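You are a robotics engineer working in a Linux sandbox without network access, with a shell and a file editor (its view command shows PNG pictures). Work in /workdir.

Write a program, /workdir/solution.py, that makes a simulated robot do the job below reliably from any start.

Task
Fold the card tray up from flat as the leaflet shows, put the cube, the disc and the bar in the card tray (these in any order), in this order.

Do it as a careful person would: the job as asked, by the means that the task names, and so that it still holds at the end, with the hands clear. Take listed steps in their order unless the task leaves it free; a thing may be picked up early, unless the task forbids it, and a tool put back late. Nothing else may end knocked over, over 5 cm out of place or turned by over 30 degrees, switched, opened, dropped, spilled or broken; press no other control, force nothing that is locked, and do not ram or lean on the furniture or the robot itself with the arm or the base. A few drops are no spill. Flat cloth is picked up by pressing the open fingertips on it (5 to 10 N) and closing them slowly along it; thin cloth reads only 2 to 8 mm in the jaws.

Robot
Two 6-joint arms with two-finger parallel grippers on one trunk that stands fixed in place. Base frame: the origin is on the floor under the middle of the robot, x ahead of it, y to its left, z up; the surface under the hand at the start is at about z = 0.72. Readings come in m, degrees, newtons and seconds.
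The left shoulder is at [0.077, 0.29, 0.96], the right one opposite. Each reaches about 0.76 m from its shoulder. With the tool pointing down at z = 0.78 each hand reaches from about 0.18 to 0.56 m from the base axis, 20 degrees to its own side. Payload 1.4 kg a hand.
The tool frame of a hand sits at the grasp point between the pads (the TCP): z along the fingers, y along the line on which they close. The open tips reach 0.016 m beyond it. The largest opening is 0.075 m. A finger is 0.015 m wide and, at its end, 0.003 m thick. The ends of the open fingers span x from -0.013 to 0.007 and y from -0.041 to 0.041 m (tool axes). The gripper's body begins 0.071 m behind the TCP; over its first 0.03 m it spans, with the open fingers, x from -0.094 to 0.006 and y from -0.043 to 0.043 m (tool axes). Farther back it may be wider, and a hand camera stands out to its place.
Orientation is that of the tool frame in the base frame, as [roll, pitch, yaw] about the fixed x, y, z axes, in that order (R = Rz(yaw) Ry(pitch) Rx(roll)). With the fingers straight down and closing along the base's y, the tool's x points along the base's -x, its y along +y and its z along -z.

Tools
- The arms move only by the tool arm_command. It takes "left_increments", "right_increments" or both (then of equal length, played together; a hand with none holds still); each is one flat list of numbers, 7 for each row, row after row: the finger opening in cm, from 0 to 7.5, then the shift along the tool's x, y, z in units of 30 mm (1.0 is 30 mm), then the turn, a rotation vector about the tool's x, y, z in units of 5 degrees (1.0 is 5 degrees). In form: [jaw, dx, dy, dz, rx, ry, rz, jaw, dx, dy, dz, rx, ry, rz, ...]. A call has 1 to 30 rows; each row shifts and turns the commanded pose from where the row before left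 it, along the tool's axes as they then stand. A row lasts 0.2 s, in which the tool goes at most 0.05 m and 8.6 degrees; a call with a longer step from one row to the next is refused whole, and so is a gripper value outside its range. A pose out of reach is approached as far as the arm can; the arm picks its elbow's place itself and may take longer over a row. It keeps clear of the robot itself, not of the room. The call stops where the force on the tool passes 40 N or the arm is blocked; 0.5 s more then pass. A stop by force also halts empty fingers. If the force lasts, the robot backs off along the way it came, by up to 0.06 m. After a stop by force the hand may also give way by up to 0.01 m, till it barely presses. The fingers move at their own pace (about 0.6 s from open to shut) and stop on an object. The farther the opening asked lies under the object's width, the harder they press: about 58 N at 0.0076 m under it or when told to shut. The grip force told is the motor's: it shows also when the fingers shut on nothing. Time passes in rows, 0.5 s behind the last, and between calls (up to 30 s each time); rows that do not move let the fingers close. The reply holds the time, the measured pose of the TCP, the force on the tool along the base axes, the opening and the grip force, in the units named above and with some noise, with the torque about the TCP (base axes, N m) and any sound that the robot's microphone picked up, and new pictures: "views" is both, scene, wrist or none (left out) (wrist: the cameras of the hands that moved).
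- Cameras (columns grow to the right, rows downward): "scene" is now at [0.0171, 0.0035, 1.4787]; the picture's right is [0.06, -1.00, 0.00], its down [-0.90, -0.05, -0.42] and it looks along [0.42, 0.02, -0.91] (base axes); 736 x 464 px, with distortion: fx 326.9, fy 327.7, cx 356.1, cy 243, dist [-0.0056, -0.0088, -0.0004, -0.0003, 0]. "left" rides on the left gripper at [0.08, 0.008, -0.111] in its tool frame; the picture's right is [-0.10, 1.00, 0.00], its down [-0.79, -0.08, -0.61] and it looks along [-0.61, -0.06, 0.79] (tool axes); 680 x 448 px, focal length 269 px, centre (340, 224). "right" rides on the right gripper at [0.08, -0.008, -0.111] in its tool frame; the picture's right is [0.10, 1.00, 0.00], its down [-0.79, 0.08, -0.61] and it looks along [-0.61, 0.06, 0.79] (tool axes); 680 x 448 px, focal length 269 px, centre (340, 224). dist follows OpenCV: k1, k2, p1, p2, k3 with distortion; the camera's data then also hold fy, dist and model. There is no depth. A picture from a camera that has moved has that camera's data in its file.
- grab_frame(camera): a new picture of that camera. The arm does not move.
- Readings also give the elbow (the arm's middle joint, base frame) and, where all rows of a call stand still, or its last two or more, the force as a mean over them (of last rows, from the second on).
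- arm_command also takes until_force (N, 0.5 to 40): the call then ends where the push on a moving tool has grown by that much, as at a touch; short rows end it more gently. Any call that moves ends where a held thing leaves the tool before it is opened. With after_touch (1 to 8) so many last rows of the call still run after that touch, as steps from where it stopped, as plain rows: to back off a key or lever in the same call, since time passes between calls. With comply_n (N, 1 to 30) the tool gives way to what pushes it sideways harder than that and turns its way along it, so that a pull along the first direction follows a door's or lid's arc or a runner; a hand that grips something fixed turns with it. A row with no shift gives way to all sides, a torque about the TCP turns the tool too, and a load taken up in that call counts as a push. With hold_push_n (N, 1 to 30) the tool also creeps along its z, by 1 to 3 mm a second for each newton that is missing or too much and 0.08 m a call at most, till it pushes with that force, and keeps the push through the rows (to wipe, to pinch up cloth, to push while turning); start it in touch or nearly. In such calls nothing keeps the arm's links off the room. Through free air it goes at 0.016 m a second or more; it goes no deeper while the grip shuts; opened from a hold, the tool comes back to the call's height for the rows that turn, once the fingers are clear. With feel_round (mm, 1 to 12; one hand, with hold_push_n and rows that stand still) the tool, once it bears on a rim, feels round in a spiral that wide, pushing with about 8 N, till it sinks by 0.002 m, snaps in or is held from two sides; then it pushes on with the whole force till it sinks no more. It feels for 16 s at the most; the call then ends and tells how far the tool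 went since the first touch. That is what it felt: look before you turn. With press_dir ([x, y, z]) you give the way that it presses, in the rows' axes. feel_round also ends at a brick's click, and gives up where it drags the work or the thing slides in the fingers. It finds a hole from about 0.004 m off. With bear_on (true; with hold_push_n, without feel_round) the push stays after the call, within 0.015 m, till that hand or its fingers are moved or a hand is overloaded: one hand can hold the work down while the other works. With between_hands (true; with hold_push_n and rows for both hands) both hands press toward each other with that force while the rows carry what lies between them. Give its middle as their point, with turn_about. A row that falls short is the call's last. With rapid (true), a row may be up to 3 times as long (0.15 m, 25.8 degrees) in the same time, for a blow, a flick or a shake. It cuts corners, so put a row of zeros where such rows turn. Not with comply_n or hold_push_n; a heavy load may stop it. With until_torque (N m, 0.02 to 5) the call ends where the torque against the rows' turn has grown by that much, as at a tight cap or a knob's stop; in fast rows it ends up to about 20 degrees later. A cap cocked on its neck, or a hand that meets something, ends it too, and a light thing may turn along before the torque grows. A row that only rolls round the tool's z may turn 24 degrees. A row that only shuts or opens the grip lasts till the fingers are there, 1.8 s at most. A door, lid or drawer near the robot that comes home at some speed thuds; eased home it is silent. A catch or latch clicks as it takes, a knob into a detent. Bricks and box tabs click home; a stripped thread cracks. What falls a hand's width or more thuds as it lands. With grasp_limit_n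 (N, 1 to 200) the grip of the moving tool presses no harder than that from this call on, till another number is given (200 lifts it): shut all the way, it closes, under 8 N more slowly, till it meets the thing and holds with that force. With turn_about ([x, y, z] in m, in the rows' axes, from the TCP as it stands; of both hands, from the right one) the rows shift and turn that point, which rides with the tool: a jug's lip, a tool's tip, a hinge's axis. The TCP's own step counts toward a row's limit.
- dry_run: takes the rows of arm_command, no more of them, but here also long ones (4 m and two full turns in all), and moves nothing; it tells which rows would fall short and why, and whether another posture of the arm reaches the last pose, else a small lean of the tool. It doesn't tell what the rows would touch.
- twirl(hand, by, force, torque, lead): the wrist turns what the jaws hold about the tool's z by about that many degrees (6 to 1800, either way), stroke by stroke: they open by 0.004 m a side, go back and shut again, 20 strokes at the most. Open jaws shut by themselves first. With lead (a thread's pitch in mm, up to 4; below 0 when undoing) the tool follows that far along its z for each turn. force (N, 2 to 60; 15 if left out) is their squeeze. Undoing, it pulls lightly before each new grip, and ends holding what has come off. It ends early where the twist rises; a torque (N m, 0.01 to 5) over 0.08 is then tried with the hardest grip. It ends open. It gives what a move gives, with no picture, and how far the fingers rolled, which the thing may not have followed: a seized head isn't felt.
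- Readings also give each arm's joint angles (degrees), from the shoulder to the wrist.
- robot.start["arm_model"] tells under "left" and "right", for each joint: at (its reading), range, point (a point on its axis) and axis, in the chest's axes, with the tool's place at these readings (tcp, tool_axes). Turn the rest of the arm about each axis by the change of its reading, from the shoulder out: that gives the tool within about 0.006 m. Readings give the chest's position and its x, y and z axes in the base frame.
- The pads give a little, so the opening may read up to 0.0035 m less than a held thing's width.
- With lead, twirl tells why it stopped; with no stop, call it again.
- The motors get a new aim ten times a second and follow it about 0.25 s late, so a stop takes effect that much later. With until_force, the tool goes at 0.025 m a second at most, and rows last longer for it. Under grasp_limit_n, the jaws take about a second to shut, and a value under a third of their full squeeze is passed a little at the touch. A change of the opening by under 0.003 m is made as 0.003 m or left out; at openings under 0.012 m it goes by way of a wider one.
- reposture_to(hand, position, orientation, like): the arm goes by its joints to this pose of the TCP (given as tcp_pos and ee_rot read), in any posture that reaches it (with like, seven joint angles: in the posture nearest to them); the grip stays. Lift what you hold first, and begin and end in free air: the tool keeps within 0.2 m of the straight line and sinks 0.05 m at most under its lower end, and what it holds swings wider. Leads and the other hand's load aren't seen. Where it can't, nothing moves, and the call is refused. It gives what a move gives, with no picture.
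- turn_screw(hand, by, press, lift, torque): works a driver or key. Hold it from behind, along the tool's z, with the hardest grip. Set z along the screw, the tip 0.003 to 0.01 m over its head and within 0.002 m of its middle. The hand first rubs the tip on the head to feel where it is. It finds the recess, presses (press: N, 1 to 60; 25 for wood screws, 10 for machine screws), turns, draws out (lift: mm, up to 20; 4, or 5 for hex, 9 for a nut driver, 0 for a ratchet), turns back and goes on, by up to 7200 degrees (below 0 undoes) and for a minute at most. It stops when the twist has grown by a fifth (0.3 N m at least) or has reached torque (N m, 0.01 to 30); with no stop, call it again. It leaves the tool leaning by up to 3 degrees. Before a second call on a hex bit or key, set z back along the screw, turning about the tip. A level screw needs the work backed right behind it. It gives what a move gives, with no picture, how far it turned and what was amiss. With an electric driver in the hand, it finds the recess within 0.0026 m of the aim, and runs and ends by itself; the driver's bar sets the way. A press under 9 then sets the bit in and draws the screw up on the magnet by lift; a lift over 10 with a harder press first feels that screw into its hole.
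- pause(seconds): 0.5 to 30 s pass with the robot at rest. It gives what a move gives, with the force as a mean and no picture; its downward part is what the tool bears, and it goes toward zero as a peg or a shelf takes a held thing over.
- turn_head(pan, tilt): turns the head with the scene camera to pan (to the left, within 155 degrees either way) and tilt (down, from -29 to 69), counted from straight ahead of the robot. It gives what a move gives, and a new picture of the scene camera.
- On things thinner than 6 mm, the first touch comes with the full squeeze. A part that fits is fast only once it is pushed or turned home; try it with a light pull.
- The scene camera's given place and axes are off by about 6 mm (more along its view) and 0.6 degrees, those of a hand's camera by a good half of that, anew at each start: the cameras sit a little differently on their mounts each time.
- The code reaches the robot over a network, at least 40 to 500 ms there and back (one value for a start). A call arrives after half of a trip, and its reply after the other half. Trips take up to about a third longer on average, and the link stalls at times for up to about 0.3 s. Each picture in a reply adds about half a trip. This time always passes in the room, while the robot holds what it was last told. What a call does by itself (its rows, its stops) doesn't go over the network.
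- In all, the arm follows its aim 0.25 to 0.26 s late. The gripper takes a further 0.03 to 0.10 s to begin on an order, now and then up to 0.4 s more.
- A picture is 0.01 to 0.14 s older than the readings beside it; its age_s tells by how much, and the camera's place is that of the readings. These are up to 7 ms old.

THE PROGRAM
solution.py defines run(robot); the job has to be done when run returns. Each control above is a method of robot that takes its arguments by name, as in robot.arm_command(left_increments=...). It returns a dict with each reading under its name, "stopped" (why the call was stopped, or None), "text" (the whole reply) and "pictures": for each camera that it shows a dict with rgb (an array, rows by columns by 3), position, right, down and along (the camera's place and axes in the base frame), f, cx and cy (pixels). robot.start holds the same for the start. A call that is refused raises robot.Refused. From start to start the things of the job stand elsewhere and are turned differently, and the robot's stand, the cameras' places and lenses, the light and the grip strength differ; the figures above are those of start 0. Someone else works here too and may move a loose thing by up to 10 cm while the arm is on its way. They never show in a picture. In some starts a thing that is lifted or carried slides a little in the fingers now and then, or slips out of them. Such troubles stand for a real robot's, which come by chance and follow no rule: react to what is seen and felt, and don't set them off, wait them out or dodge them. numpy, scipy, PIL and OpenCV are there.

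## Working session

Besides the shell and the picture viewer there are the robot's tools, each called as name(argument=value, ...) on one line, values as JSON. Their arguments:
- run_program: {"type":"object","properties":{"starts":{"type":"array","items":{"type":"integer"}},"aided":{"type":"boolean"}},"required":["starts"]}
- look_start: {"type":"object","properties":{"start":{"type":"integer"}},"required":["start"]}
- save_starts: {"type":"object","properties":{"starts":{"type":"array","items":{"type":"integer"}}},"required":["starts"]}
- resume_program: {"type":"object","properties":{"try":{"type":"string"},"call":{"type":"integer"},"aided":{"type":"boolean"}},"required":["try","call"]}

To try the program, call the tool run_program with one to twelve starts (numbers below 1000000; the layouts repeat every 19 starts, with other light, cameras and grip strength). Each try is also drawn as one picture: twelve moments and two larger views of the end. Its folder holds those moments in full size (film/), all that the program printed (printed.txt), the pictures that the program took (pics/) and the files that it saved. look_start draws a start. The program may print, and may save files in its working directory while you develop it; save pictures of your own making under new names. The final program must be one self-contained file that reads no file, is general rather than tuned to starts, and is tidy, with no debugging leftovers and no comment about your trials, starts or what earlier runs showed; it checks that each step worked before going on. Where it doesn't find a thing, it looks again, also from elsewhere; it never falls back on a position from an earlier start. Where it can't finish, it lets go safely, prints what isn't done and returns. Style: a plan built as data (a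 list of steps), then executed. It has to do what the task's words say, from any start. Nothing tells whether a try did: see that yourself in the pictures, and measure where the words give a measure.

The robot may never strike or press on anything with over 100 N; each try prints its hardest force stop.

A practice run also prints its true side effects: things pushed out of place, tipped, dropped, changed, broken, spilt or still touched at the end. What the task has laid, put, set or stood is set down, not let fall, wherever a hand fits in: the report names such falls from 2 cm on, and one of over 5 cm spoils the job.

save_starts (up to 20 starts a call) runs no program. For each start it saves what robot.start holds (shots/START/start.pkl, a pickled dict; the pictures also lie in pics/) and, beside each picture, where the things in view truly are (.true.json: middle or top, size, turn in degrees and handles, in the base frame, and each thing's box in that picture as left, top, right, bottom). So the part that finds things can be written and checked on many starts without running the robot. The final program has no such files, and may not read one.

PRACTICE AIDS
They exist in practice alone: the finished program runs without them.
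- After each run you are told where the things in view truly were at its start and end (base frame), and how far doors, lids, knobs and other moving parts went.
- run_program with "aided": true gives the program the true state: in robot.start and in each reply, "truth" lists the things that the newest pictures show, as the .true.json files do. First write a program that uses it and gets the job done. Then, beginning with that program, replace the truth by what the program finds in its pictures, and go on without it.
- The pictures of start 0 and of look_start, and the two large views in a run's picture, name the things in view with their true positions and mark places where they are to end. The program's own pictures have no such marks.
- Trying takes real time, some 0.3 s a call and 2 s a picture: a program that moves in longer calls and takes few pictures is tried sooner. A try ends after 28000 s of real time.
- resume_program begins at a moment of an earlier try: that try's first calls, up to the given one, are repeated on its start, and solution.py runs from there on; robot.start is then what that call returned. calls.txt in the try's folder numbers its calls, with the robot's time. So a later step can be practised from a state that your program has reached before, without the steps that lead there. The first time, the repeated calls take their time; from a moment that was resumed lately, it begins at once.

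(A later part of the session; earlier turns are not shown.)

resume_program(try="014_start10", call=17, aided=true)

```text
start 10: the program crashed; ended at 121 s after 26 calls; force stops 3, the hardest at 46 N; side effects: lab tray is still touched; lab tray back is still touched; picture: runs/053_start10/film.png
truly, at the start (base frame, m): card tray middle [0.384, -0.102, 0.721], turned -132.0 degrees; cube middle [0.686, -0.085, 0.736], turned 31.0 degrees; card tray inside top [0.387, -0.105, 0.723], turned -132.0 degrees; disc middle [0.667, 0.176, 0.73], turned -100.0 degrees; bar middle [0.578, 0.119, 0.729], turned -167.0 degrees; card tray left front ear middle [0.402, 0.047, 0.721], turned to 0.0 degrees (shut 90.0, open 0.0); card tray right outer wall middle [0.3, -0.195, 0.721], turned to 0.0 degrees (shut 90.0, open 0.0); card tray right front ear middle [0.238, -0.134, 0.721], turned to 0.0 degrees (shut 90.0, open 0.0); card tray right wall top middle [0.28, -0.217, 0.721], turned to 0.0 degrees (shut 90.0, open 0.0); card tray right inner wall middle [0.261, -0.239, 0.721], turned to 0.0 degrees (shut 90.0, open 0.0); card tray front wall middle [0.319, -0.043, 0.721], turned to 0.0 degrees (shut 90.0, open 0.0); card tray right back ear middle [0.367, -0.251, 0.721], turned to 0.0 degrees (shut 90.0, open 0.0); card tray back wall middle [0.45, -0.161, 0.721], turned to 0.0 degrees (shut 90.0, open 0.0); card tray left outer wall middle [0.468, -0.009, 0.721], turned to 0.0 degrees (shut 90.0, open 0.0); card tray left wall top middle [0.488, 0.013, 0.721], turned to 0.0 degrees (shut 90.0, open 0.0); card tray left inner wall middle [0.508, 0.035, 0.721], turned to 0.0 degrees (shut 90.0, open 0.0)
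truly, at the end (base frame, m): card tray middle [0.39, -0.109, 0.721], turned -132.0 degrees; cube middle [0.686, -0.085, 0.736], turned 31.0 degrees; card tray inside top [0.393, -0.112, 0.723], turned -132.0 degrees; disc middle [0.667, 0.176, 0.73], turned -100.0 degrees; bar middle [0.578, 0.119, 0.729], turned -167.0 degrees; card tray back wall middle [0.435, -0.15, 0.748], turned to 92.5 degrees (shut 90.0, open 0.0); card tray right back ear middle [0.354, -0.241, 0.747], turned to 0.0 degrees (shut 90.0, open 0.0); card tray right outer wall middle [0.307, -0.202, 0.722], turned to 0.1 degrees (shut 90.0, open 0.0); card tray front wall middle [0.325, -0.051, 0.722], turned to 0.3 degrees (shut 90.0, open 0.0); card tray left back ear middle [0.517, -0.059, 0.747], turned to -0.0 degrees (shut 90.0, open 0.0); card tray left outer wall middle [0.474, -0.016, 0.722], turned to 0.6 degrees (shut 90.0, open 0.0); card tray right wall top middle [0.287, -0.225, 0.722], turned to -0.0 degrees (shut 90.0, open 0.0); card tray right front ear middle [0.244, -0.142, 0.722], turned to 0.1 degrees (shut 90.0, open 0.0); card tray left wall top middle [0.494, 0.006, 0.722], turned to -0.0 degrees (shut 90.0, open 0.0); card tray right inner wall middle [0.267, -0.247, 0.722], turned to 0.0 degrees (shut 90.0, open 0.0); card tray left front ear middle [0.407, 0.039, 0.722], turned to 0.1 degrees (shut 90.0, open 0.0)
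truly, parts that move: card tray left front ear turns from 90 (shut) to 0 (open) degrees: 0 at the start, 0 to 0.1 on the way, 0.1 at the end; card tray right outer wall turns from 90 (shut) to 0 (open) degrees: 0 at the start, 0 to 0.3 on the way, 0.1 at the end; card tray right front ear turns from 90 (shut) to 0 (open) degrees: 0 at the start, 0 to 0.1 on the way, 0.1 at the end; card tray right wall top turns from 90 (shut) to 0 (open) degrees: 0 at the start, 0 to 0 on the way, -0 at the end; card tray right inner wall turns from 90 (shut) to 0 (open) degrees: 0 at the start, 0 to 0 on the way, 0 at the end; card tray front wall turns from 90 (shut) to 0 (open) degrees: 0 at the start, 0 to 0.3 on the way, 0.3 at the end; card tray right back ear turns from 90 (shut) to 0 (open) degrees: 0 at the start, 0 to 0 on the way, 0 at the end; card tray back wall turns from 90 (shut) to 0 (open) degrees: 0 at the start, 0 to 93.2 on the way, 92.5 at the end
] -1 0
   [37] stops so far: 2, the hardest at 46 N
 37 open: | bw=61 tray [0. 0. 1.] 0 0
MARK erect 37
   [38] stops so far: 2, the hardest at 46 N
   [39] stops so far: 2, the hardest at 46 N
   [40] stops so far: 2, the hardest at 46 N
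 40 lean: r aim [ 10.   20.5 -10.6] at [16.9 16.8 -0.4] F [ 3.   0.9 26.1]
20.459654009024675 22.641505776511504
   [41] stops so far: 2, the hardest at 46 N
 41 j 57 0.0567 0.1: r aim [ 10.   20.5 -10.5] at [18.3 18.8 -0.9] F [-0.1 -2.7 29.9] | bw=89 tray [0. 0. 1.] 0 0
   [42] stops so far: 3, the hardest at 46 N
   [42] stopped in row 2 (right hand): the force on the tool passed its limit at 40 N (the readings are from after the stop); the commanded pose is now the measured one
 42 j 40 0.0528 0.4: r aim [16.4 19.8  1.9] at [16.4 19.8  1.9] F [ 0.5 -1.8  7.3] | bw=92 tray [0. 0. 1.] 0 0
Traceback (most recent call last):
  File "solution.py", line 592, in run
    erect2(x, side); x.mark('erect'); crease(x, side)
                                      ~~~~~~^^^^^^^^^
  File "solution.py", line 584, in crease
    h.move({hand: [leg(r, j) for r, j in zip(rs[i + 1:i + 5], js[i + 1:i + 5])] + [dict(rest=2)]}, views='wrist', grasp_limit_n=200); x.rep(f'j {js[i + 4]:.0f} {a.width} {h.reply[hand + "_grip_force"]}', k, finger(s, a.width))
    ~~~~~~^^^^^^^^^^^^^^^^^^^^^^^^^^^^^^^^^^^^^^^^^^^^^^^^^^^^^^^^^^^^^^^^^^^^^^^^^^^^^^^^^^^^^^^^^^^^^^^^^^^^^^^^^^^^^^^^^^^^^^^^^^
  File "solution.py", line 406, in move
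    return self.play({hand: self.rows(self.arms[hand], way) for hand, way in ways.items()}, views, **options)
           ~~~~~~~~~^^^^^^^^^^^^^^^^^^^^^^^^^^^^^^^^^^^^^^^^^^^^^^^^^^^^^^^^^^^^^^^^^^^^^^^^^^^^^^^^^^^^^^^^^
  File "solution.py", line 421, in play
    reply = self.call('arm_command', **arguments)
  File "solution.py", line 368, in call
    self.reply = getattr(self.robot, name)(**arguments)
                 ~~~~~~~~~~~~~~~~~~~~~~~~~^^^^^^^^^^^^^
  File "solution.py", line 439, in f
    o = getattr(s.r, name)(**kw); s.n += 1; s.log.append((name, kw, o))
Refused: row 1 steps farther than a row can; nothing moved
```

```bash
cd /workdir; cat runs/053_start10/printed.txt | cut -c1-220; ls dev; wc -l dev/*.py
```

```text
   [21] stops so far: 1, the hardest at 40 N
   [21] stopped in row 1 (right hand): the force on the tool passed its limit at 40 N (the readings are from after the stop); the commanded pose is now the measured one
 21 shut 68.3 4.1: r aim [11.7 50.1  1. ] at [11.7 50.1  1. ] F [-4.2  1.7  7.5]
   [22] stops so far: 1, the hardest at 40 N
 22 roll 14 want 22 67.4: 0.0644 13.4: r aim [ 10.   48.5 -18.5] at [16.8 48.8 -6. ] F [-2.  -1.2 32.9] | bw=22 tray [0.1 2.8 1. ] 0 0
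   [23] stops so far: 1, the hardest at 40 N
 23 roll 22 want 32 66.4: 0.0437 0.0: r aim [ 10.   57.6 -14.6] at [16.3 55.  -4.3] F [-2.  -9.2 31.7] | bw=8 tray [-0.4  6.4  1. ] 0 0
   [24] stops so far: 1, the hardest at 40 N
 24 roll 30 want 42 65.2: 0.0 6.6: r aim [10.  75.3 -2.6] at [10.9 76.8  0.9] F [-1.3 -3.5  9.4] | bw=8 tray [-0.1 26.9  1. ] 0 0
   [25] stops so far: 1, the hardest at 40 N
 25 off: | bw=8 tray [0. 0. 1.] 0 0
   [26] stops so far: 1, the hardest at 40 N
   [27] stops so far: 1, the hardest at 40 N
   [28] stops so far: 1, the hardest at 40 N
   [29] stops so far: 1, the hardest at 40 N
 29 shut 68.3 7.6: r aim [ 10.   48.5 -13.9] at [17.3 47.1 -2.7] F [-2.   0.4 28.6]
   [30] stops so far: 1, the hardest at 40 N
 30 roll 15 want 31 66.2: 0.0658 13.4: r aim [ 10.   45.7 -13.7] at [17.2 46.5 -3.3] F [ 0.4 -1.4 31.5] | bw=32 tray [-0.5  3.6  1. ] 0 0
   [31] stops so far: 1, the hardest at 40 N
 31 roll 24 want 42 64.7: 0.0486 11.7: r aim [ 10.   52.8 -10.5] at [15.3 64.5  0.2] F [ 1.  -3.4 22.2] | bw=39 tray [-0.6  2.2  1. ] 0 0
   [32] stops so far: 1, the hardest at 40 N
 32 roll 33 want 54 62.8: 0.0486 11.9: r aim [10.  51.4 -9.9] at [14.  62.8  0.6] F [ 2.6 -2.3 17.3] | bw=48 tray [-0.6  2.2  1. ] 0 0
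   [33] stops so far: 1, the hardest at 40 N
 33 off: | bw=20 tray [0. 0. 1.] 0 0
MARK pried 33
   [34] stops so far: 1, the hardest at 40 N
 34 under: r aim [ 10. 109.   3.] at [ 13.4 109.    1.2] F [-0.5 -0.3  2.2] | bw=20 tray [0. 0. 1.] 0 0
   [35] stops so far: 1, the hardest at 40 N
 35 grip 0.0021: r aim [10.  74.6 21.6] at [13.8 62.4 28.6] F [-2.9  7.4  5.5] | bw=52 tray [ -0.5 -23.3   1. ] -2 0
   [36] stops so far: 2, the hardest at 46 N
   [36] stopped in row 12 (right hand): the force on the tool passed its limit at 46 N (the readings are from after the stop); the commanded pose is now the measured one
 36 up 125: r aim [16.8 27.8 36.6] at [16.8 27.8 36.6] F [ 0.  -0.8 11. ] | bw=93 tray [  2.5 -32.7   1. ] -1 0
   [37] stops so far: 2, the hardest at 46 N
 37 open: | bw=61 tray [0. 0. 1.] 0 0
MARK erect 37
   [38] stops so far: 2, the hardest at 46 N
   [39] stops so far: 2, the hardest at 46 N
   [40] stops so far: 2, the hardest at 46 N
 40 lean: r aim [ 10.   20.5 -10.6] at [16.9 16.8 -0.4] F [ 3.   0.9 26.1]
20.459654009024675 22.641505776511504
   [41] stops so far: 2, the hardest at 46 N
 41 j 57 0.0567 0.1: r aim [ 10.   20.5 -10.5] at [18.3 18.8 -0.9] F [-0.1 -2.7 29.9] | bw=89 tray [0. 0. 1.] 0 0
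   [42] stops so far: 3, the hardest at 46 N
   [42] stopped in row 2 (right hand): the force on the tool passed its limit at 40 N (the readings are from after the stop); the commanded pose is now the measured one
 42 j 40 0.0528 0.4: r aim [16.4 19.8  1.9] at [16.4 19.8  1.9] F [ 0.5 -1.8  7.3] | bw=92 tray [0. 0. 1.] 0 0
Traceback (most recent call last):
  File "solution.py", line 592, in run
    erect2(x, side); x.mark('erect'); crease(x, side)
                                      ~~~~~~^^^^^^^^^
  File "solution.py", line 584, in crease
    h.move({hand: [leg(r, j) for r, j in zip(rs[i + 1:i + 5], js[i + 1:i + 5])] + [dict(rest=2)]}, views='wrist', grasp_limit_n=200); x.rep(f'j {js[i + 4]:.0f} {a.width} {h.reply[hand + "_grip_force"]}', k, finger(s, a.w
    ~~~~~~^^^^^^^^^^^^^^^^^^^^^^^^^^^^^^^^^^^^^^^^^^^^^^^^^^^^^^^^^^^^^^^^^^^^^^^^^^^^^^^^^^^^^^^^^^^^^^^^^^^^^^^^^^^^^^^^^^^^^^^^^^
  File "solution.py", line 406, in move
    return self.play({hand: self.rows(self.arms[hand], way) for hand, way in ways.items()}, views, **options)
           ~~~~~~~~~^^^^^^^^^^^^^^^^^^^^^^^^^^^^^^^^^^^^^^^^^^^^^^^^^^^^^^^^^^^^^^^^^^^^^^^^^^^^^^^^^^^^^^^^^
  File "solution.py", line 421, in play
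    reply = self.call('arm_command', **arguments)
  File "solution.py", line 368, in call
    self.reply = getattr(self.robot, name)(**arguments)
                 ~~~~~~~~~~~~~~~~~~~~~~~~~^^^^^^^^^^^^^
  File "solution.py", line 439, in f
    o = getattr(s.r, name)(**kw); s.n += 1; s.log.append((name, kw, o))
Refused: row 1 steps farther than a row can; nothing moved
arm0.py
base.py
cal.pkl
cal1.py
cal2.py
cal3.pkl
cal3.py
cal4.py
chain2.py
dry.py
e1.py
e10.py
e11.py
e12.py
e13.py
e14.py
e15.py
e16.py
e17.py
e18.py
e19.py
e2.py
e20.py
e21.py
e22.py
e23.py
e3.py
e4.py
e5.py
e6.py
e7.py
e8.py
e9.py
fake.py
fit2.py
geo1.py
kin.py
map1.py
mk.sh
mont.py
plate1.py
r.py
rect.py
rect2.py
s_arm.py
s_base.py
s_view.py
t_apex.py
t_tips.py
vis0.py
xp.py
   83 dev/arm0.py
   36 dev/base.py
   40 dev/cal1.py
   45 dev/cal2.py
   54 dev/cal3.py
   54 dev/cal4.py
   52 dev/chain2.py
    9 dev/dry.py
   33 dev/e1.py
   10 dev/e10.py
   21 dev/e11.py
   19 dev/e12.py
   19 dev/e13.py
   16 dev/e14.py
   24 dev/e15.py
   22 dev/e16.py
   11 dev/e17.py
   16 dev/e18.py
    9 dev/e19.py
   38 dev/e2.py
   28 dev/e20.py
   10 dev/e21.py
   13 dev/e22.py
   50 dev/e23.py
   26 dev/e3.py
    5 dev/e4.py
   15 dev/e5.py
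   14 dev/e6.py
    6 dev/e7.py
   26 dev/e8.py
   22 dev/e9.py
   12 dev/fake.py
   38 dev/fit2.py
   15 dev/geo1.py
   37 dev/kin.py
   24 dev/map1.py
   17 dev/mont.py
   27 dev/plate1.py
   10 dev/r.py
   20 dev/rect.py
   10 dev/rect2.py
  183 dev/s_arm.py
   89 dev/s_base.py
  157 dev/s_view.py
   33 dev/t_apex.py
   17 dev/t_tips.py
   80 dev/vis0.py
   83 dev/xp.py
 1678 total
```

```bash
cd /workdir/dev; cat s_base.py s_view.py
```

```text
import pickle
import cv2
import numpy as np
from scipy.ndimage import map_coordinates
from scipy.optimize import least_squares
from scipy.spatial.transform import Rotation

HANDS = ('left', 'right')
TABLE = 0.72                                # height of the table top
DOWN = np.diag([-1.0, 1.0, -1.0])           # tool axes with the fingers straight down
UP = np.array([0.0, 0.0, 1.0])


class Trouble(Exception):
    """A step could not be done."""


def rot(v):
    return cv2.Rodrigues(np.asarray(v, float))[0]


def rotvec(R):
    return Rotation.from_matrix(R).as_rotvec()


def rx(deg):
    return rot([np.radians(deg), 0, 0])


def ry(deg):
    return rot([0, np.radians(deg), 0])


def rz(deg):
    return rot([0, 0, np.radians(deg)])


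def unit(v):
    v = np.asarray(v, float)
    return v / (np.linalg.norm(v, axis=-1, keepdims=True) + 1e-12)


def wrap(deg, period=360):
    return (deg + period / 2) % period - period / 2


def tool(yaw, tilt=0, roll=0):
    """Tool axes: heading of the hand, lean of the fingers toward it, and lean to its left."""
    return rz(yaw) @ ry(-tilt) @ rx(roll) @ DOWN


class Chain:
    """The six joints of an arm, from the model that the robot gives."""
    USED = [0, 1, 3, 4, 5, 6]

    def __init__(self, start, hand):
        model = start['arm_model'][hand]
        chest = UP * round(start['chest position'][2], 3)
        self.at = np.radians(model['at'])[self.USED]
        self.range = np.radians(model['range'])[self.USED]
        self.point = np.array(model['point'])[self.USED] + chest
        self.axis = unit(np.array(model['axis'])[self.USED])
        self.tcp = np.array(model['tcp']) + chest
        self.axes = Rotation.from_matrix(np.array(model['tool_axes']).T).as_matrix()

    def forward(self, q):
        """TCP, tool axes, and a point and the axis of each joint."""
        R, t = np.eye(3), np.zeros(3)
        points, axes = np.empty((6, 3)), np.empty((6, 3))
        for i in range(6):
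            points[i], axes[i] = R @ self.point[i] + t, R @ self.axis[i]
            R = R @ rot(self.axis[i] * (q[i] - self.at[i]))
            t = points[i] - R @ self.point[i]
        return R @ self.tcp + t, R @ self.axes, points, axes

    def inverse(self, p, R, q, margin=0.0):
        """Joint angles near q for a pose, and by how much they miss it."""
        weight = np.array([1, 1, 1, 0.2, 0.2, 0.2])
        for _ in range(30):
            p0, R0, points, axes = self.forward(q)
            miss = np.concatenate([p - p0, cv2.Rodrigues(R @ R0.T)[0][:, 0]]) * weight
            if miss @ miss < 4e-10:
                break
            J = np.vstack([np.cross(axes, p0 - points).T, axes.T]) * weight[:, None]
            step = np.linalg.solve(J.T @ J + 2e-5 * np.eye(6), J.T @ miss)
            q = np.clip(q + step * min(1, 0.4 / np.abs(step).max()), self.range[:, 0] + margin, self.range[:, 1] - margin)
        return q, np.linalg.norm(miss)


class View:
    """A picture with its camera."""

    def __init__(self, picture):
        self.rgb = picture['rgb']
        self.pos = np.array(picture['position'], float)
        self.R = Rotation.from_matrix(np.array([picture[k] for k in ('right', 'down', 'along')]).T).as_matrix()
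        self.f = np.array([picture['f'], picture.get('fy', picture['f'])])
        self.c = np.array([picture['cx'], picture['cy']]) - 0.5
        self.dist = picture.get('dist')
        smooth = cv2.GaussianBlur(self.rgb.astype(np.float32), (0, 0), 0.7)
        self.light = smooth.mean(2)
        self.warm = smooth[..., 0] - smooth[..., 2]
        self.hue = self.warm / (smooth[..., 0] + smooth[..., 2] + 8)     # card above 0, table below

    def project(self, points, pos=None, R=None):
        d = (points - (self.pos if pos is None else pos)) @ (self.R if R is None else R)
        z = np.maximum(d[..., 2], 1e-3)
        x, y = d[..., 0] / z, d[..., 1] / z
        if self.dist is not None:
            k1, k2, p1, p2, k3 = self.dist
            r = np.minimum(x * x + y * y, 3.0)
            g = 1 + r * (k1 + r * (k2 + r * k3))
            x, y = x * g + 2 * p1 * x * y + p2 * (r + 2 * x * x), y * g + p1 * (r + 2 * y * y) + 2 * p2 * x * y
        return np.stack([x, y], -1) * self.f + self.c

    @staticmethod
    def at(image, uv):
        return map_coordinates(image, [uv[..., 1], uv[..., 0]], order=1, cval=np.nan)


class Frame:
    """A place and a heading on the table; its own coordinates are in mm."""

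    def __init__(self, x, y, yaw):
        self.origin, self.yaw, self.R = np.array([x, y, TABLE]), yaw, rz(yaw)

    def world(self, points):
        return np.asarray(points, float) @ self.R.T / 1000 + self.origin

    def local(self, points):
        return (points - self.origin) @ self.R * 1000

    def moved(self, dx, dy, dyaw):
        return Frame(self.origin[0] + dx, self.origin[1] + dy, self.yaw + dyaw)


CARD = 3.0
# A quarter of the flat blank's outline, from the middle of a long wall to the middle of an end.
BLANK = np.array([(0, 114.9), (92, 114.9), (98, 112.7), (127.8, 110.7), (152.8, 96.9), (152.8, 70),
                  (156, 59), (209.7, 56), (209.7, 46), (209.7, 18), (209.7, 0)])
QUARTERS = ((1, 1), (-1, 1), (-1, -1), (1, -1))


def blank_edges():
    """Points along the flat blank's outline, with their outward normals."""
    points, normals = [], []
    for a, b, count in zip(BLANK, BLANK[1:], (12, 0, 5, 4, 5, 0, 8, 2, 0, 4)):
        t = unit(b - a)
        for k in (np.arange(count) + 0.7) / (count + 0.4):
            for sx, sy in QUARTERS:
                points.append([*(a + k * (b - a)) * (sx, sy), 0])
                normals.append([-t[1] * sx, t[0] * sy, 0])
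    return np.array(points), np.array(normals)


def blank_mask(xy, grow=0):
    x, y = np.abs(xy[..., 0]) - grow, np.abs(xy[..., 1]) - grow
    return (x < 209.7) & (y < np.interp(x, BLANK[:8, 0] + np.arange(8) * 1e-3, BLANK[:8, 1]))


def locate_blank(view, near=None, span=0.14):
    """The flat blank's frame, by matching its shape against the colours on the table, and how well it fits."""
    cell = 0.004
    mid, half = ((0.42, -0.13), 0.52) if near is None else (near.origin[:2], 0.25 + span)
    steps = np.arange(-half, half, cell)
    x, y = np.meshgrid(steps + mid[0], steps + mid[1], indexing='ij')
    hue = np.nan_to_num(view.at(view.hue, view.project(np.stack([x, y, x * 0 + TABLE], -1))))
    score = (hue > 0.17).astype(np.float32) - (hue < -0.1)
    grid = np.stack(np.meshgrid(*[np.arange(-60, 61) * cell * 1000] * 2, indexing='ij'), -1)
    best = (-np.inf, None)
    for yaw in np.arange(-225, -45, 2.0):
        local = grid @ rz(yaw)[:2, :2]
        inside = blank_mask(local)
        match = cv2.matchTemplate(score, 2 * inside.astype(np.float32) - blank_mask(local, 20), cv2.TM_CCORR)
        i, j = np.unravel_index(match.argmax(), match.shape)
        if match[i, j] / inside.sum() > best[0]:
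            best = (match[i, j] / inside.sum(), Frame(x[i + 60, 0], y[0, j + 60], yaw))
    return best[1], best[0]


def card_edges(view, uv, normal, reach):
    """Looks along each normal for the step from card to table."""
    s = np.arange(-reach - 4, reach + 4.1, 0.5)
    line = uv[:, None] + s[None, :, None] * normal[:, None]
    warm, hue = view.at(view.warm, line), view.at(view.hue, line)
    inner, outer, s = hue[:, :-16], hue[:, 16:], s[8:-8]
    step = np.nan_to_num(warm[:, 6:-10] - warm[:, 10:-6])
    score = step * ((inner > 0.1) & (outer < -0.04) & (inner - outer > 0.3)) * (1 - 0.5 * (s / (reach + 1)) ** 2)
    i, k = np.arange(len(uv)), np.clip(score.argmax(1), 1, len(s) - 2)
    a, b, c = step[i, k - 1], step[i, k], step[i, k + 1]
    shift = s[k] + 0.5 * np.clip(0.5 * (a - c) / np.minimum(a - 2 * b + c, -1e-6), -1, 1)
    return uv + shift[:, None] * normal, score[i, k] > 6


def trace_blank(view, frame, reaches=(16, 8, 4, 3, 3)):
    """The blank's outline in a picture: points of the blank, where each lies, and the outline's normal there."""
    points, normals = blank_edges()
    x = np.zeros(6)
    out = normals @ frame.R.T
    points[:, 2] = np.where(((view.pos - frame.world(points)) * out).sum(1) > 0, 0, CARD)
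    P = frame.world(points)

    def seen(x, P):
        return view.project(P, view.pos + x[:3], rot(x[3:]) @ view.R)

    for reach in reaches:
        uv = seen(x, P)
        normal = unit(seen(x, P + 0.002 * np.cross(out, UP)) - uv)[:, ::-1] * (1, -1)
        normal *= np.sign(((seen(x, P + 0.002 * out) - uv) * normal).sum(1))[:, None]
        hit, found = card_edges(view, uv, normal, reach)
        if found.sum() < 20:
            return None

        def misses(x):
            return np.concatenate([((seen(x, P) - hit) * normal).sum(1)[found], x[:3] / 0.03, x[3:] / 0.15])

        x = least_squares(misses, x, loss='cauchy', f_scale=max(0.5, reach / 5), x_scale=[1e-3] * 3 + [5e-3] * 3).x
    good = found & (np.abs(((seen(x, P) - hit) * normal).sum(1)) < 1)
    if good.sum() < max(30, 0.75 * found.sum()):
        return None
    return points[good], hit[good], normal[good]


def fingertip(light, guess):
    """Where the dark point of a finger lies in a picture, within some pixels of a guess."""
    zoom, half = 4, 26
    u0, v0 = np.round(guess).astype(int) - half
    patch = cv2.resize(light[v0:v0 + 2 * half, u0:u0 + 2 * half], None, fx=zoom, fy=zoom, interpolation=cv2.INTER_CUBIC)
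    dark, bright = np.percentile(patch, 4), np.percentile(patch, 60)
    for _ in range(2):
        labels, boxes = cv2.connectedComponentsWithStats((patch < (dark + bright) / 2).astype(np.uint8))[1:3]
        rising = [k for k in range(1, len(boxes)) if boxes[k, 1] + boxes[k, 3] == len(patch) and boxes[k, 1] > 0]
        if not rising or bright < 1.25 * dark:
            return None
        finger = labels == max(rising, key=lambda k: boxes[k, 4])
        top = finger.any(1).argmax()
        rows = slice(top + 4 * zoom, top + 10 * zoom)
        if not 3 * zoom < finger[rows].sum(1).mean() < 16 * zoom:
            return None
        grown, shrunk = (f(finger.astype(np.uint8), np.ones((5 * zoom, 5 * zoom))) > 0 for f in (cv2.dilate, cv2.erode))
        dark = np.median(patch[:top + 20 * zoom][shrunk[:top + 20 * zoom]]) if shrunk[:top + 20 * zoom].any() else dark
        bright = np.median(patch[~grown])
    u = np.nonzero(finger[top + 2 * zoom:top + 6 * zoom])[1].mean()
    return np.array([u0 + (u + 0.5) / zoom - 0.5, v0 + top / zoom - 0.5])
```

```bash
cd /workdir/dev; cat s_arm.py xp.py chain2.py
```

```text
TIP = np.array([0.003, 0.0, 0.016])         # the end of the shut fingers, in tool axes
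APEX = np.array([0.005, 0.0025, 0.016])     # the point of a finger as its camera sees it, from the jaw's face
OPEN = 0.075
# What is calibrated for an arm: joint offsets, the shift and tilt of its foot, the sag of four joints,
# and the shift and turn of its camera; each with its usual value and spread.
USUAL = np.concatenate([np.zeros(11), np.radians([0.04, 0.08, 0.5, 0.5]), np.zeros(6)])
SPREAD = np.concatenate([np.radians([1.5] * 3 + [2.5] * 3), [0.005] * 3, np.radians([0.8] * 2),
                         np.radians([0.04, 0.08, 0.4, 0.5]), [0.004] * 3, np.radians([0.35] * 3)])


class Arm:
    """Turns an arm's readings into true poses, and true poses into aims."""

    def __init__(self, start, hand):
        self.hand, self.chain, self.errors = hand, Chain(start, hand), USUAL.copy()
        self.read(start)
        self.jaw = min(self.width, OPEN)
        self.rebase()

    def read(self, reply):
        hand = self.hand
        self.p_read = np.array(reply[hand + '_tcp_pos'])
        self.R_read = Rotation.from_euler('xyz', reply[hand + '_ee_rot'], degrees=True).as_matrix()
        self.q = self.chain.inverse(self.p_read, self.R_read, np.radians(reply[hand + '_joint angles'])[Chain.USED])[0]
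        self.force, self.width = np.array(reply[hand + '_ft_force']), reply[hand + '_gripper_width']

    def rebase(self):
        self.q_aim = self.q

    def weight_torques(self, q):
        _, R, points, axes = self.chain.forward(q)
        centres = np.array([points[1] + points[2], points[2] + points[3], points[3] + points[5],
                            2 * points[5] + 0.06 * R[:, 2]]) / 2
        borne = (np.array([1, 2, 3, 5]) >= np.arange(1, 5)[:, None]) * np.array([15, 10, 8, 7])
        levers = borne @ centres - borne.sum(1)[:, None] * points[1:5]
        return axes[1:5, 1] * levers[:, 0] - axes[1:5, 0] * levers[:, 1]

    @staticmethod
    def joint_errors(errors, torques):
        return errors[:6] + np.concatenate([[0], errors[11:15] * torques, [0]])

    def true(self, q, errors=None, torques=None):
        """The true pose of the TCP at these joint readings."""
        errors = self.errors if errors is None else errors
        p, R = self.chain.forward(q + self.joint_errors(errors, self.weight_torques(q) if torques is None else torques))[:2]
        tilt, foot = rot([*errors[9:11], 0]), self.chain.point[0]
        return tilt @ (p - foot) + foot + errors[6:9], tilt @ R

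    def solve(self, p, R, q, margin=0.0):
        """Joint aims near q for a true pose of the TCP, and by how much they miss it."""
        tilt, foot = rot([*self.errors[9:11], 0]), self.chain.point[0]
        bent = self.joint_errors(self.errors, self.weight_torques(q))
        q, miss = self.chain.inverse(tilt.T @ (p - foot - self.errors[6:9]) + foot, tilt.T @ R, q + bent, margin)
        return q - self.joint_errors(self.errors, self.weight_torques(q - bent)), miss

    def at(self, point=TIP):
        p, R = self.true(self.q)
        return p + R @ point

    def aim(self, point=TIP):
        p, R = self.true(self.q_aim)
        return p + R @ point, R

    def shot(self, picture):
        """The hand camera's view, placed where the camera truly is."""
        view = View(picture)
        p, R = self.chain.forward(self.q)[:2]
        view.q, view.torques, view.width = self.q, self.weight_torques(self.q), self.width
        view.mount = R.T @ (view.pos - p), R.T @ view.R
        view.pos, view.R = self.camera(view, self.errors)
        return view

    @staticmethod
    def mount(view, errors):
        return view.mount[0] + errors[15:18], rot(errors[18:21]) @ view.mount[1]

    def camera(self, view, errors):
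        p, R = self.true(view.q, errors, view.torques)
        pos, axes = self.mount(view, errors)
        return p + R @ pos, R @ axes


def finger_points(width):
    return np.array([APEX * (1, side, 1) + (0, side * width / 2, 0) for side in (1, -1)])


def calibrate(arms, traces, tips, frames):
    """Fits the arms' errors and the blank's frames to traces (hand, view, frame number, outline) and fingertips."""
    n = len(USUAL)

    def unpack(x):
        errors = {hand: USUAL + SPREAD * x[i * n:(i + 1) * n] for i, hand in enumerate(HANDS)}
        return errors, [f.moved(*d * (0.01, 0.01, 1.0)) for f, d in zip(frames, x[2 * n:].reshape(-1, 3))]

    def outline_misses(errors, moved):
        return [((view.project(moved[k].world(points), *arms[hand].camera(view, errors[hand])) - hit) * normal).sum(1)
                for hand, view, k, (points, hit, normal) in traces]

    def misses(x):
        errors, moved = unpack(x)
        fingers = [(view.project(finger_points(view.width), *Arm.mount(view, errors[hand])) - uv).ravel() * 5
                   for hand, view, uv in tips]
        outlines = [m / np.sqrt(1 + m * m / 4) ** 0.5 * 5 / np.sqrt(len(m)) for m in outline_misses(errors, moved)]
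        return np.concatenate(outlines + fingers + [x])

    x = np.concatenate([(arms[hand].errors - USUAL) / SPREAD for hand in HANDS] + [np.zeros(3 * len(frames))])
    errors, moved = unpack(least_squares(misses, x, method='lm', max_nfev=12 * len(x), ftol=1e-4).x)
    for hand in HANDS:
        arms[hand].errors = errors[hand]
    return moved, [np.sqrt(np.mean(m * m)) for m in outline_misses(errors, moved)]


class Hands:
    """Moves the arms along ways given in true poses."""

    def __init__(self, robot):
        self.robot = robot
        self.arms = {hand: Arm(robot.start, hand) for hand in HANDS}
        self.reply = robot.start

    def call(self, name, **arguments):
        self.reply = getattr(self.robot, name)(**arguments)
        if 'left_tcp_pos' in self.reply:
            for arm in self.arms.values():
                arm.read(self.reply)
        return self.reply

    def view(self, camera, fresh=True):
        if fresh:
            self.call('grab_frame', camera=camera)
        picture = self.reply['pictures'][camera]
        return View(picture) if camera == 'scene' else self.arms[camera].shot(picture)

    def rows(self, arm, way):
        """Joint aims and jaw openings, a row each, along legs that name a place p for a point of the tool,
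        its axes R, the jaw, the step per row and rows of rest at the end."""
        q, jaw, rows = arm.q_aim, arm.jaw, []
        tcp, R0 = arm.true(q)
        point = TIP
        for leg in way:
            point, jaw = leg.get('point', point), leg.get('jaw', jaw)
            p0 = tcp + R0 @ point
            p1, R1 = leg.get('p', p0), leg.get('R', R0)
            turn = rotvec(R1 @ R0.T)
            count = leg.get('rows') or int(1 + max(np.linalg.norm(p1 - p0) / leg.get('step', 0.025),
                                                   np.degrees(np.linalg.norm(turn)) / 7))
            for k in np.arange(1, count + 1) / count:
                R = rot(k * turn) @ R0
                tcp = p0 + k * (p1 - p0) - R @ point
                q, miss = arm.solve(tcp, R, q)
                if miss > 0.003:
                    raise Trouble(f'the {arm.hand} hand cannot reach {np.round(tcp, 3)}')
                rows.append((q, jaw))
            rows += [(q, jaw)] * leg.get('rest', 0)
            R0 = R1
        return rows

    def move(self, ways, views=None, **options):
        """Plays the ways of one or both hands together; tells whether they were gone to their ends."""
        return self.play({hand: self.rows(self.arms[hand], way) for hand, way in ways.items()}, views, **options)

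    def play(self, paths, views=None, **options):
        length = max(map(len, paths.values()))
        for first in range(0, length, 30):
            arguments = dict(options, **({'views': views} if views and first + 30 >= length else {}))
            for hand, path in paths.items():
                arm, increments = self.arms[hand], []
                p0, R0 = arm.chain.forward(arm.q_aim)[:2]
                for i in range(first, min(first + 30, length)):
                    arm.q_aim, arm.jaw = path[min(i, len(path) - 1)]
                    p, R = arm.chain.forward(arm.q_aim)[:2]
                    increments += [arm.jaw * 100, *(R0.T @ (p - p0) / 0.03), *(np.degrees(rotvec(R0.T @ R)) / 5)]
                    p0, R0 = p, R
                arguments[hand + '_increments'] = [round(float(x), 6) for x in increments]
            reply = self.call('arm_command', **arguments)
            short = [hand for hand in paths if reply['stopped'] or f'{hand} hand out of reach' in reply['text']]
            for hand in short:
                self.arms[hand].rebase()
            if short:
                return False
        return True


np.set_printoptions(precision=1, suppress=True, linewidth=200)
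class Spy:
    """dev wrapper: logs calls"""
    def __init__(s, robot, start=None, first=0):
        s.r = robot; s.start = dict(robot.start); s.Refused = robot.Refused; s.log = []; s.known = {t['name']: t for t in robot.start.get('truth', [])}; s.n = first; s.truth = robot.start.get('truth')
        if start is not None: s.start['arm_model'] = start
        s.log.append(('start', {}, s.start))
    def __getattr__(s, name):
        def f(**kw):
            o = getattr(s.r, name)(**kw); s.n += 1; s.log.append((name, kw, o))
            if o.get('pictures') and 'truth' in o: s.truth = o['truth']; s.known.update({t['name']: t for t in o['truth']})
            for line in o['text'].split('\n'):
                if not line.startswith(('left_', 'right_', 'chest', 'head', 'time', 'left joints', 'right joints', 'truth')) and name != 'dry_run' and line.strip() not in ('', 'taken'): print(f'   [{s.n}]', line[:230])
            return o
        return f
    def save(s): pickle.dump(s.log, open('log.pkl', 'wb'))
class XP:
    def __init__(s, robot, state=None):
        if state:
            d = pickle.load(open(state, 'rb')); s.spy = Spy(robot, d['model'], d['n']); s.h = Hands(s.spy); s.f = Frame(*d['frame']); s.off = d.get('off'); s.spy.known = {**d.get('known', {}), **s.spy.known}
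            for k, a in s.h.arms.items(): a.errors, a.q_aim, a.jaw = d[k]
        else:
            s.spy = Spy(robot); s.h = Hands(s.spy)
    def mark(s, name):
        d = dict(known=s.spy.known, off=getattr(s, 'off', None), model=s.spy.start['arm_model'], n=s.spy.n, frame=(*s.f.origin[:2], s.f.yaw), **{k: (a.errors, a.q_aim, a.jaw) for k, a in s.h.arms.items()})
        pickle.dump(d, open(name + '.pkl', 'wb')); print('MARK', name, s.spy.n)
    def T(s, x, y, z): return s.f.world([x, y, z])
    def rep(s, tag, hands='l', point=TIP):
        t = f'{s.spy.n:3d} {tag}:'
        for h in hands:
            a = s.h.arms['left' if h == 'l' else 'right']
            t += f' {h} aim {s.f.local(a.aim(point)[0])} at {s.f.local(a.at(point))} F {s.f.R.T @ a.force}'
        o = s.h.reply
        if o.get('pictures') and 'truth' in o:
            ang = {''.join(w[0] for w in x['name'].split()[2:]): round(x['now']) for x in o['truth'] if 'now' in x and abs(x['now']) > 1.5}
            t += ' | ' + ' '.join(f'{k}={v}' for k, v in sorted(ang.items()))
            for x in o['truth']:
                if x['name'] == 'card tray': t += f" tray {s.f.local(np.array(x['centre']) - (*s.off[:2], 0))} {wrap(x['yaw'] - s.f.yaw):.0f} {x['tilt']}"
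        print(t)
def dev_calib(x):
    h = x.h
    x.f, fit = locate_blank(View(h.reply['pictures']['scene']))
    C = x.f.origin; traces, tips = [], []
    park = {'left': dict(p=np.array([0.27, 0.2, 0.95]), R=tool(-30, 10)), 'right': dict(p=np.array([0.25, -0.36, 0.95]), R=tool(0, 10))}
    h.move({k: [dict(park[k], jaw=OPEN)] for k in HANDS})
    for hand, sg in (('right', 1), ('left', -1)):
        a = h.arms[hand]
        d = C - a.chain.point[0]; head = np.degrees(np.arctan2(d[1], d[0]))
        for yaw, tilt, roll, dist in ((0, 5, 0, .26), (0, 20, 0, .22), (-25, 10, 20, .24), (40, 20, -15, .24), (70, 5, -10, .24), (20, -5, 15, .2), (-30, 15, 0, .3)):
            for lean in range(0, 45, 4):
                R = rz(head) @ ry(-lean) @ tool(sg * yaw, tilt, sg * roll); p = C - R @ unit([-0.42, 0, 0.9]) * dist + R @ [-0.077, 0, 0.127]
                q, miss = a.solve(p - R @ TIP, R, a.q_aim, 0.15)
                if miss < 1e-3 and q[2] > np.radians(40): break

            h.move({hand: [dict(p=p, R=R, rest=4)]}, views='wrist')
            v = h.view(hand, False)
            f, fit = locate_blank(v, x.f, 0.06)
            tr = trace_blank(v, f)
            if tr is not None: traces.append((hand, v, 0, tr))
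            uv = [fingertip(v.light, g) for g in v.project(finger_points(v.width), *Arm.mount(v, a.errors))]

            if all(u is not None for u in uv): tips.append((hand, v, np.array(uv)))
        h.move({hand: [park[hand]]})
    best = []
    for hand in HANDS:
        T = [t for t in tips if t[0] == hand]; best.append((hand, T[0][1], np.median([t[2] for t in T], 0)))
    import time; t = time.time()
    (x.f,), rms = calibrate(h.arms, traces, best, [x.f])
    print('rms', np.round(rms, 2).tolist(), time.time() - t, x.f.origin.round(4).tolist(), x.f.yaw)
    t = [t for t in x.spy.start['truth'] if t['name'] == 'card tray'][0]
    x.off = np.array([*(t['centre'][:2] - x.f.origin[:2]), 0])
def finger(side, jaw):
    return np.array([0.005, side * (jaw / 2 + 0.001), 0.016])
def retruth(x):
    off = x.off
    """dev: moves the frame with the truth's tray, keeping the offset that the calibration has"""
    t = x.spy.known['card tray']
    x.f = Frame(t['centre'][0] - off[0], t['centre'][1] - off[1], t['yaw'] - off[2])

def angle(x, name): return x.spy.known.get('card tray ' + name, {'now': 0})['now']
def tab(x, end='right'):
    c = np.cumsum([np.radians(angle(x, f'{end} {k}')) for k in ('outer wall', 'wall top', 'inner wall')])
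    return np.round([98.3 + np.cos(c) @ [53, 6.85, 54.35], 1.5 + np.sin(c) @ [53, 6.85, 54.35]], 2).tolist()
def turns(axis, angles):
    """Turns about x, y or z (0, 1, 2) by any array of angles in radians."""
    c, s = np.cos(angles), np.sin(angles)
    R = np.zeros(np.shape(angles) + (3, 3))
    i, j = (axis + 1) % 3, (axis + 2) % 3
    R[..., axis, axis], R[..., i, i], R[..., j, j], R[..., j, i], R[..., i, j] = 1, c, c, s, -s
    return R


class Chain:
    """The six joints of an arm, sized from the model that the robot gives. Takes one pose or arrays of them."""
    USED = [0, 1, 3, 4, 5, 6]

    def __init__(self, start, hand):
        model = start['arm_model'][hand]
        chest, sense = UP * round(start['chest position'][2], 3), np.array([model['axis'][0][2], 1, 1, 1, 1, 1])
        q = np.radians(model['at'])[self.USED] * sense
        self.range = np.sort(np.radians(model['range'])[self.USED] * sense[:, None])
        points = np.array(model['point'])[self.USED] + chest
        self.foot = np.array([*points[0, :2], points[1, 2]])
        shoulder, elbow, wrist, last = (points[1:5] - self.foot) @ turns(2, q[0])
        self.out, self.upper, self.fore = shoulder[0], np.linalg.norm(elbow - shoulder), np.linalg.norm(wrist - elbow)
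        self.bend = np.arctan2(*(wrist - elbow)[::2]) - q[1] - q[2]
        self.drop, self.hand = (last - wrist) @ turns(1, q[1:4].sum())[:, 2], np.zeros(3)
        self.hand = np.array(model['tool_axes']) @ (model['tcp'] + chest - self.forward(q)[0])

    def forward(self, q):
        """The TCP, the tool's axes, the places of shoulder, elbow, wrist and wrist centre, and the wrist's axes."""
        q = np.moveaxis(q, -1, 0)
        swing = turns(2, q[0])
        places = [self.foot + self.out * swing[..., 0]]
        for length, angle in ((self.upper, q[1]), (self.fore, q[1] + q[2] + self.bend), (self.drop, q[1:4].sum(0))):
            link = swing @ turns(1, angle)
            places.append(places[-1] + length * link[..., 2])
        R = link @ turns(0, q[4] - np.pi / 2) @ turns(2, q[5])
        return places[-1] + R @ self.hand, R, np.stack(places, -2), link

    def inverse(self, p, R):
        """The joint angles for a pose, and how many degrees they have to spare (below 0: out of reach)."""
        centre = p - R @ self.hand - self.foot
        swing = np.arctan2(centre[..., 1], centre[..., 0])
        M = turns(2, -swing) @ R
        pitch = np.arctan2(M[..., 0, 2], M[..., 2, 2]) % (2 * np.pi)
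        r = np.hypot(centre[..., 0], centre[..., 1]) - self.out - self.drop * np.sin(pitch)
        z = centre[..., 2] - self.drop * np.cos(pitch)
        cos = (r * r + z * z - self.upper ** 2 - self.fore ** 2) / (2 * self.upper * self.fore)
        elbow = np.arccos(np.clip(cos, -1, 1))
        lift = np.arctan2(r, z) - np.arctan2(self.fore * np.sin(elbow), self.upper + self.fore * np.cos(elbow))
        q = np.stack([swing, lift, elbow - self.bend, pitch - lift - elbow + self.bend,
                      np.pi / 2 - np.arcsin(np.clip(M[..., 1, 2], -1, 1)), np.arctan2(M[..., 1, 0], M[..., 1, 1])], -1)
        spare = np.degrees(np.minimum(q - self.range[:, 0], self.range[:, 1] - q).min(-1))
        return q, np.minimum(spare, (0.96 - cos) * 100)
```

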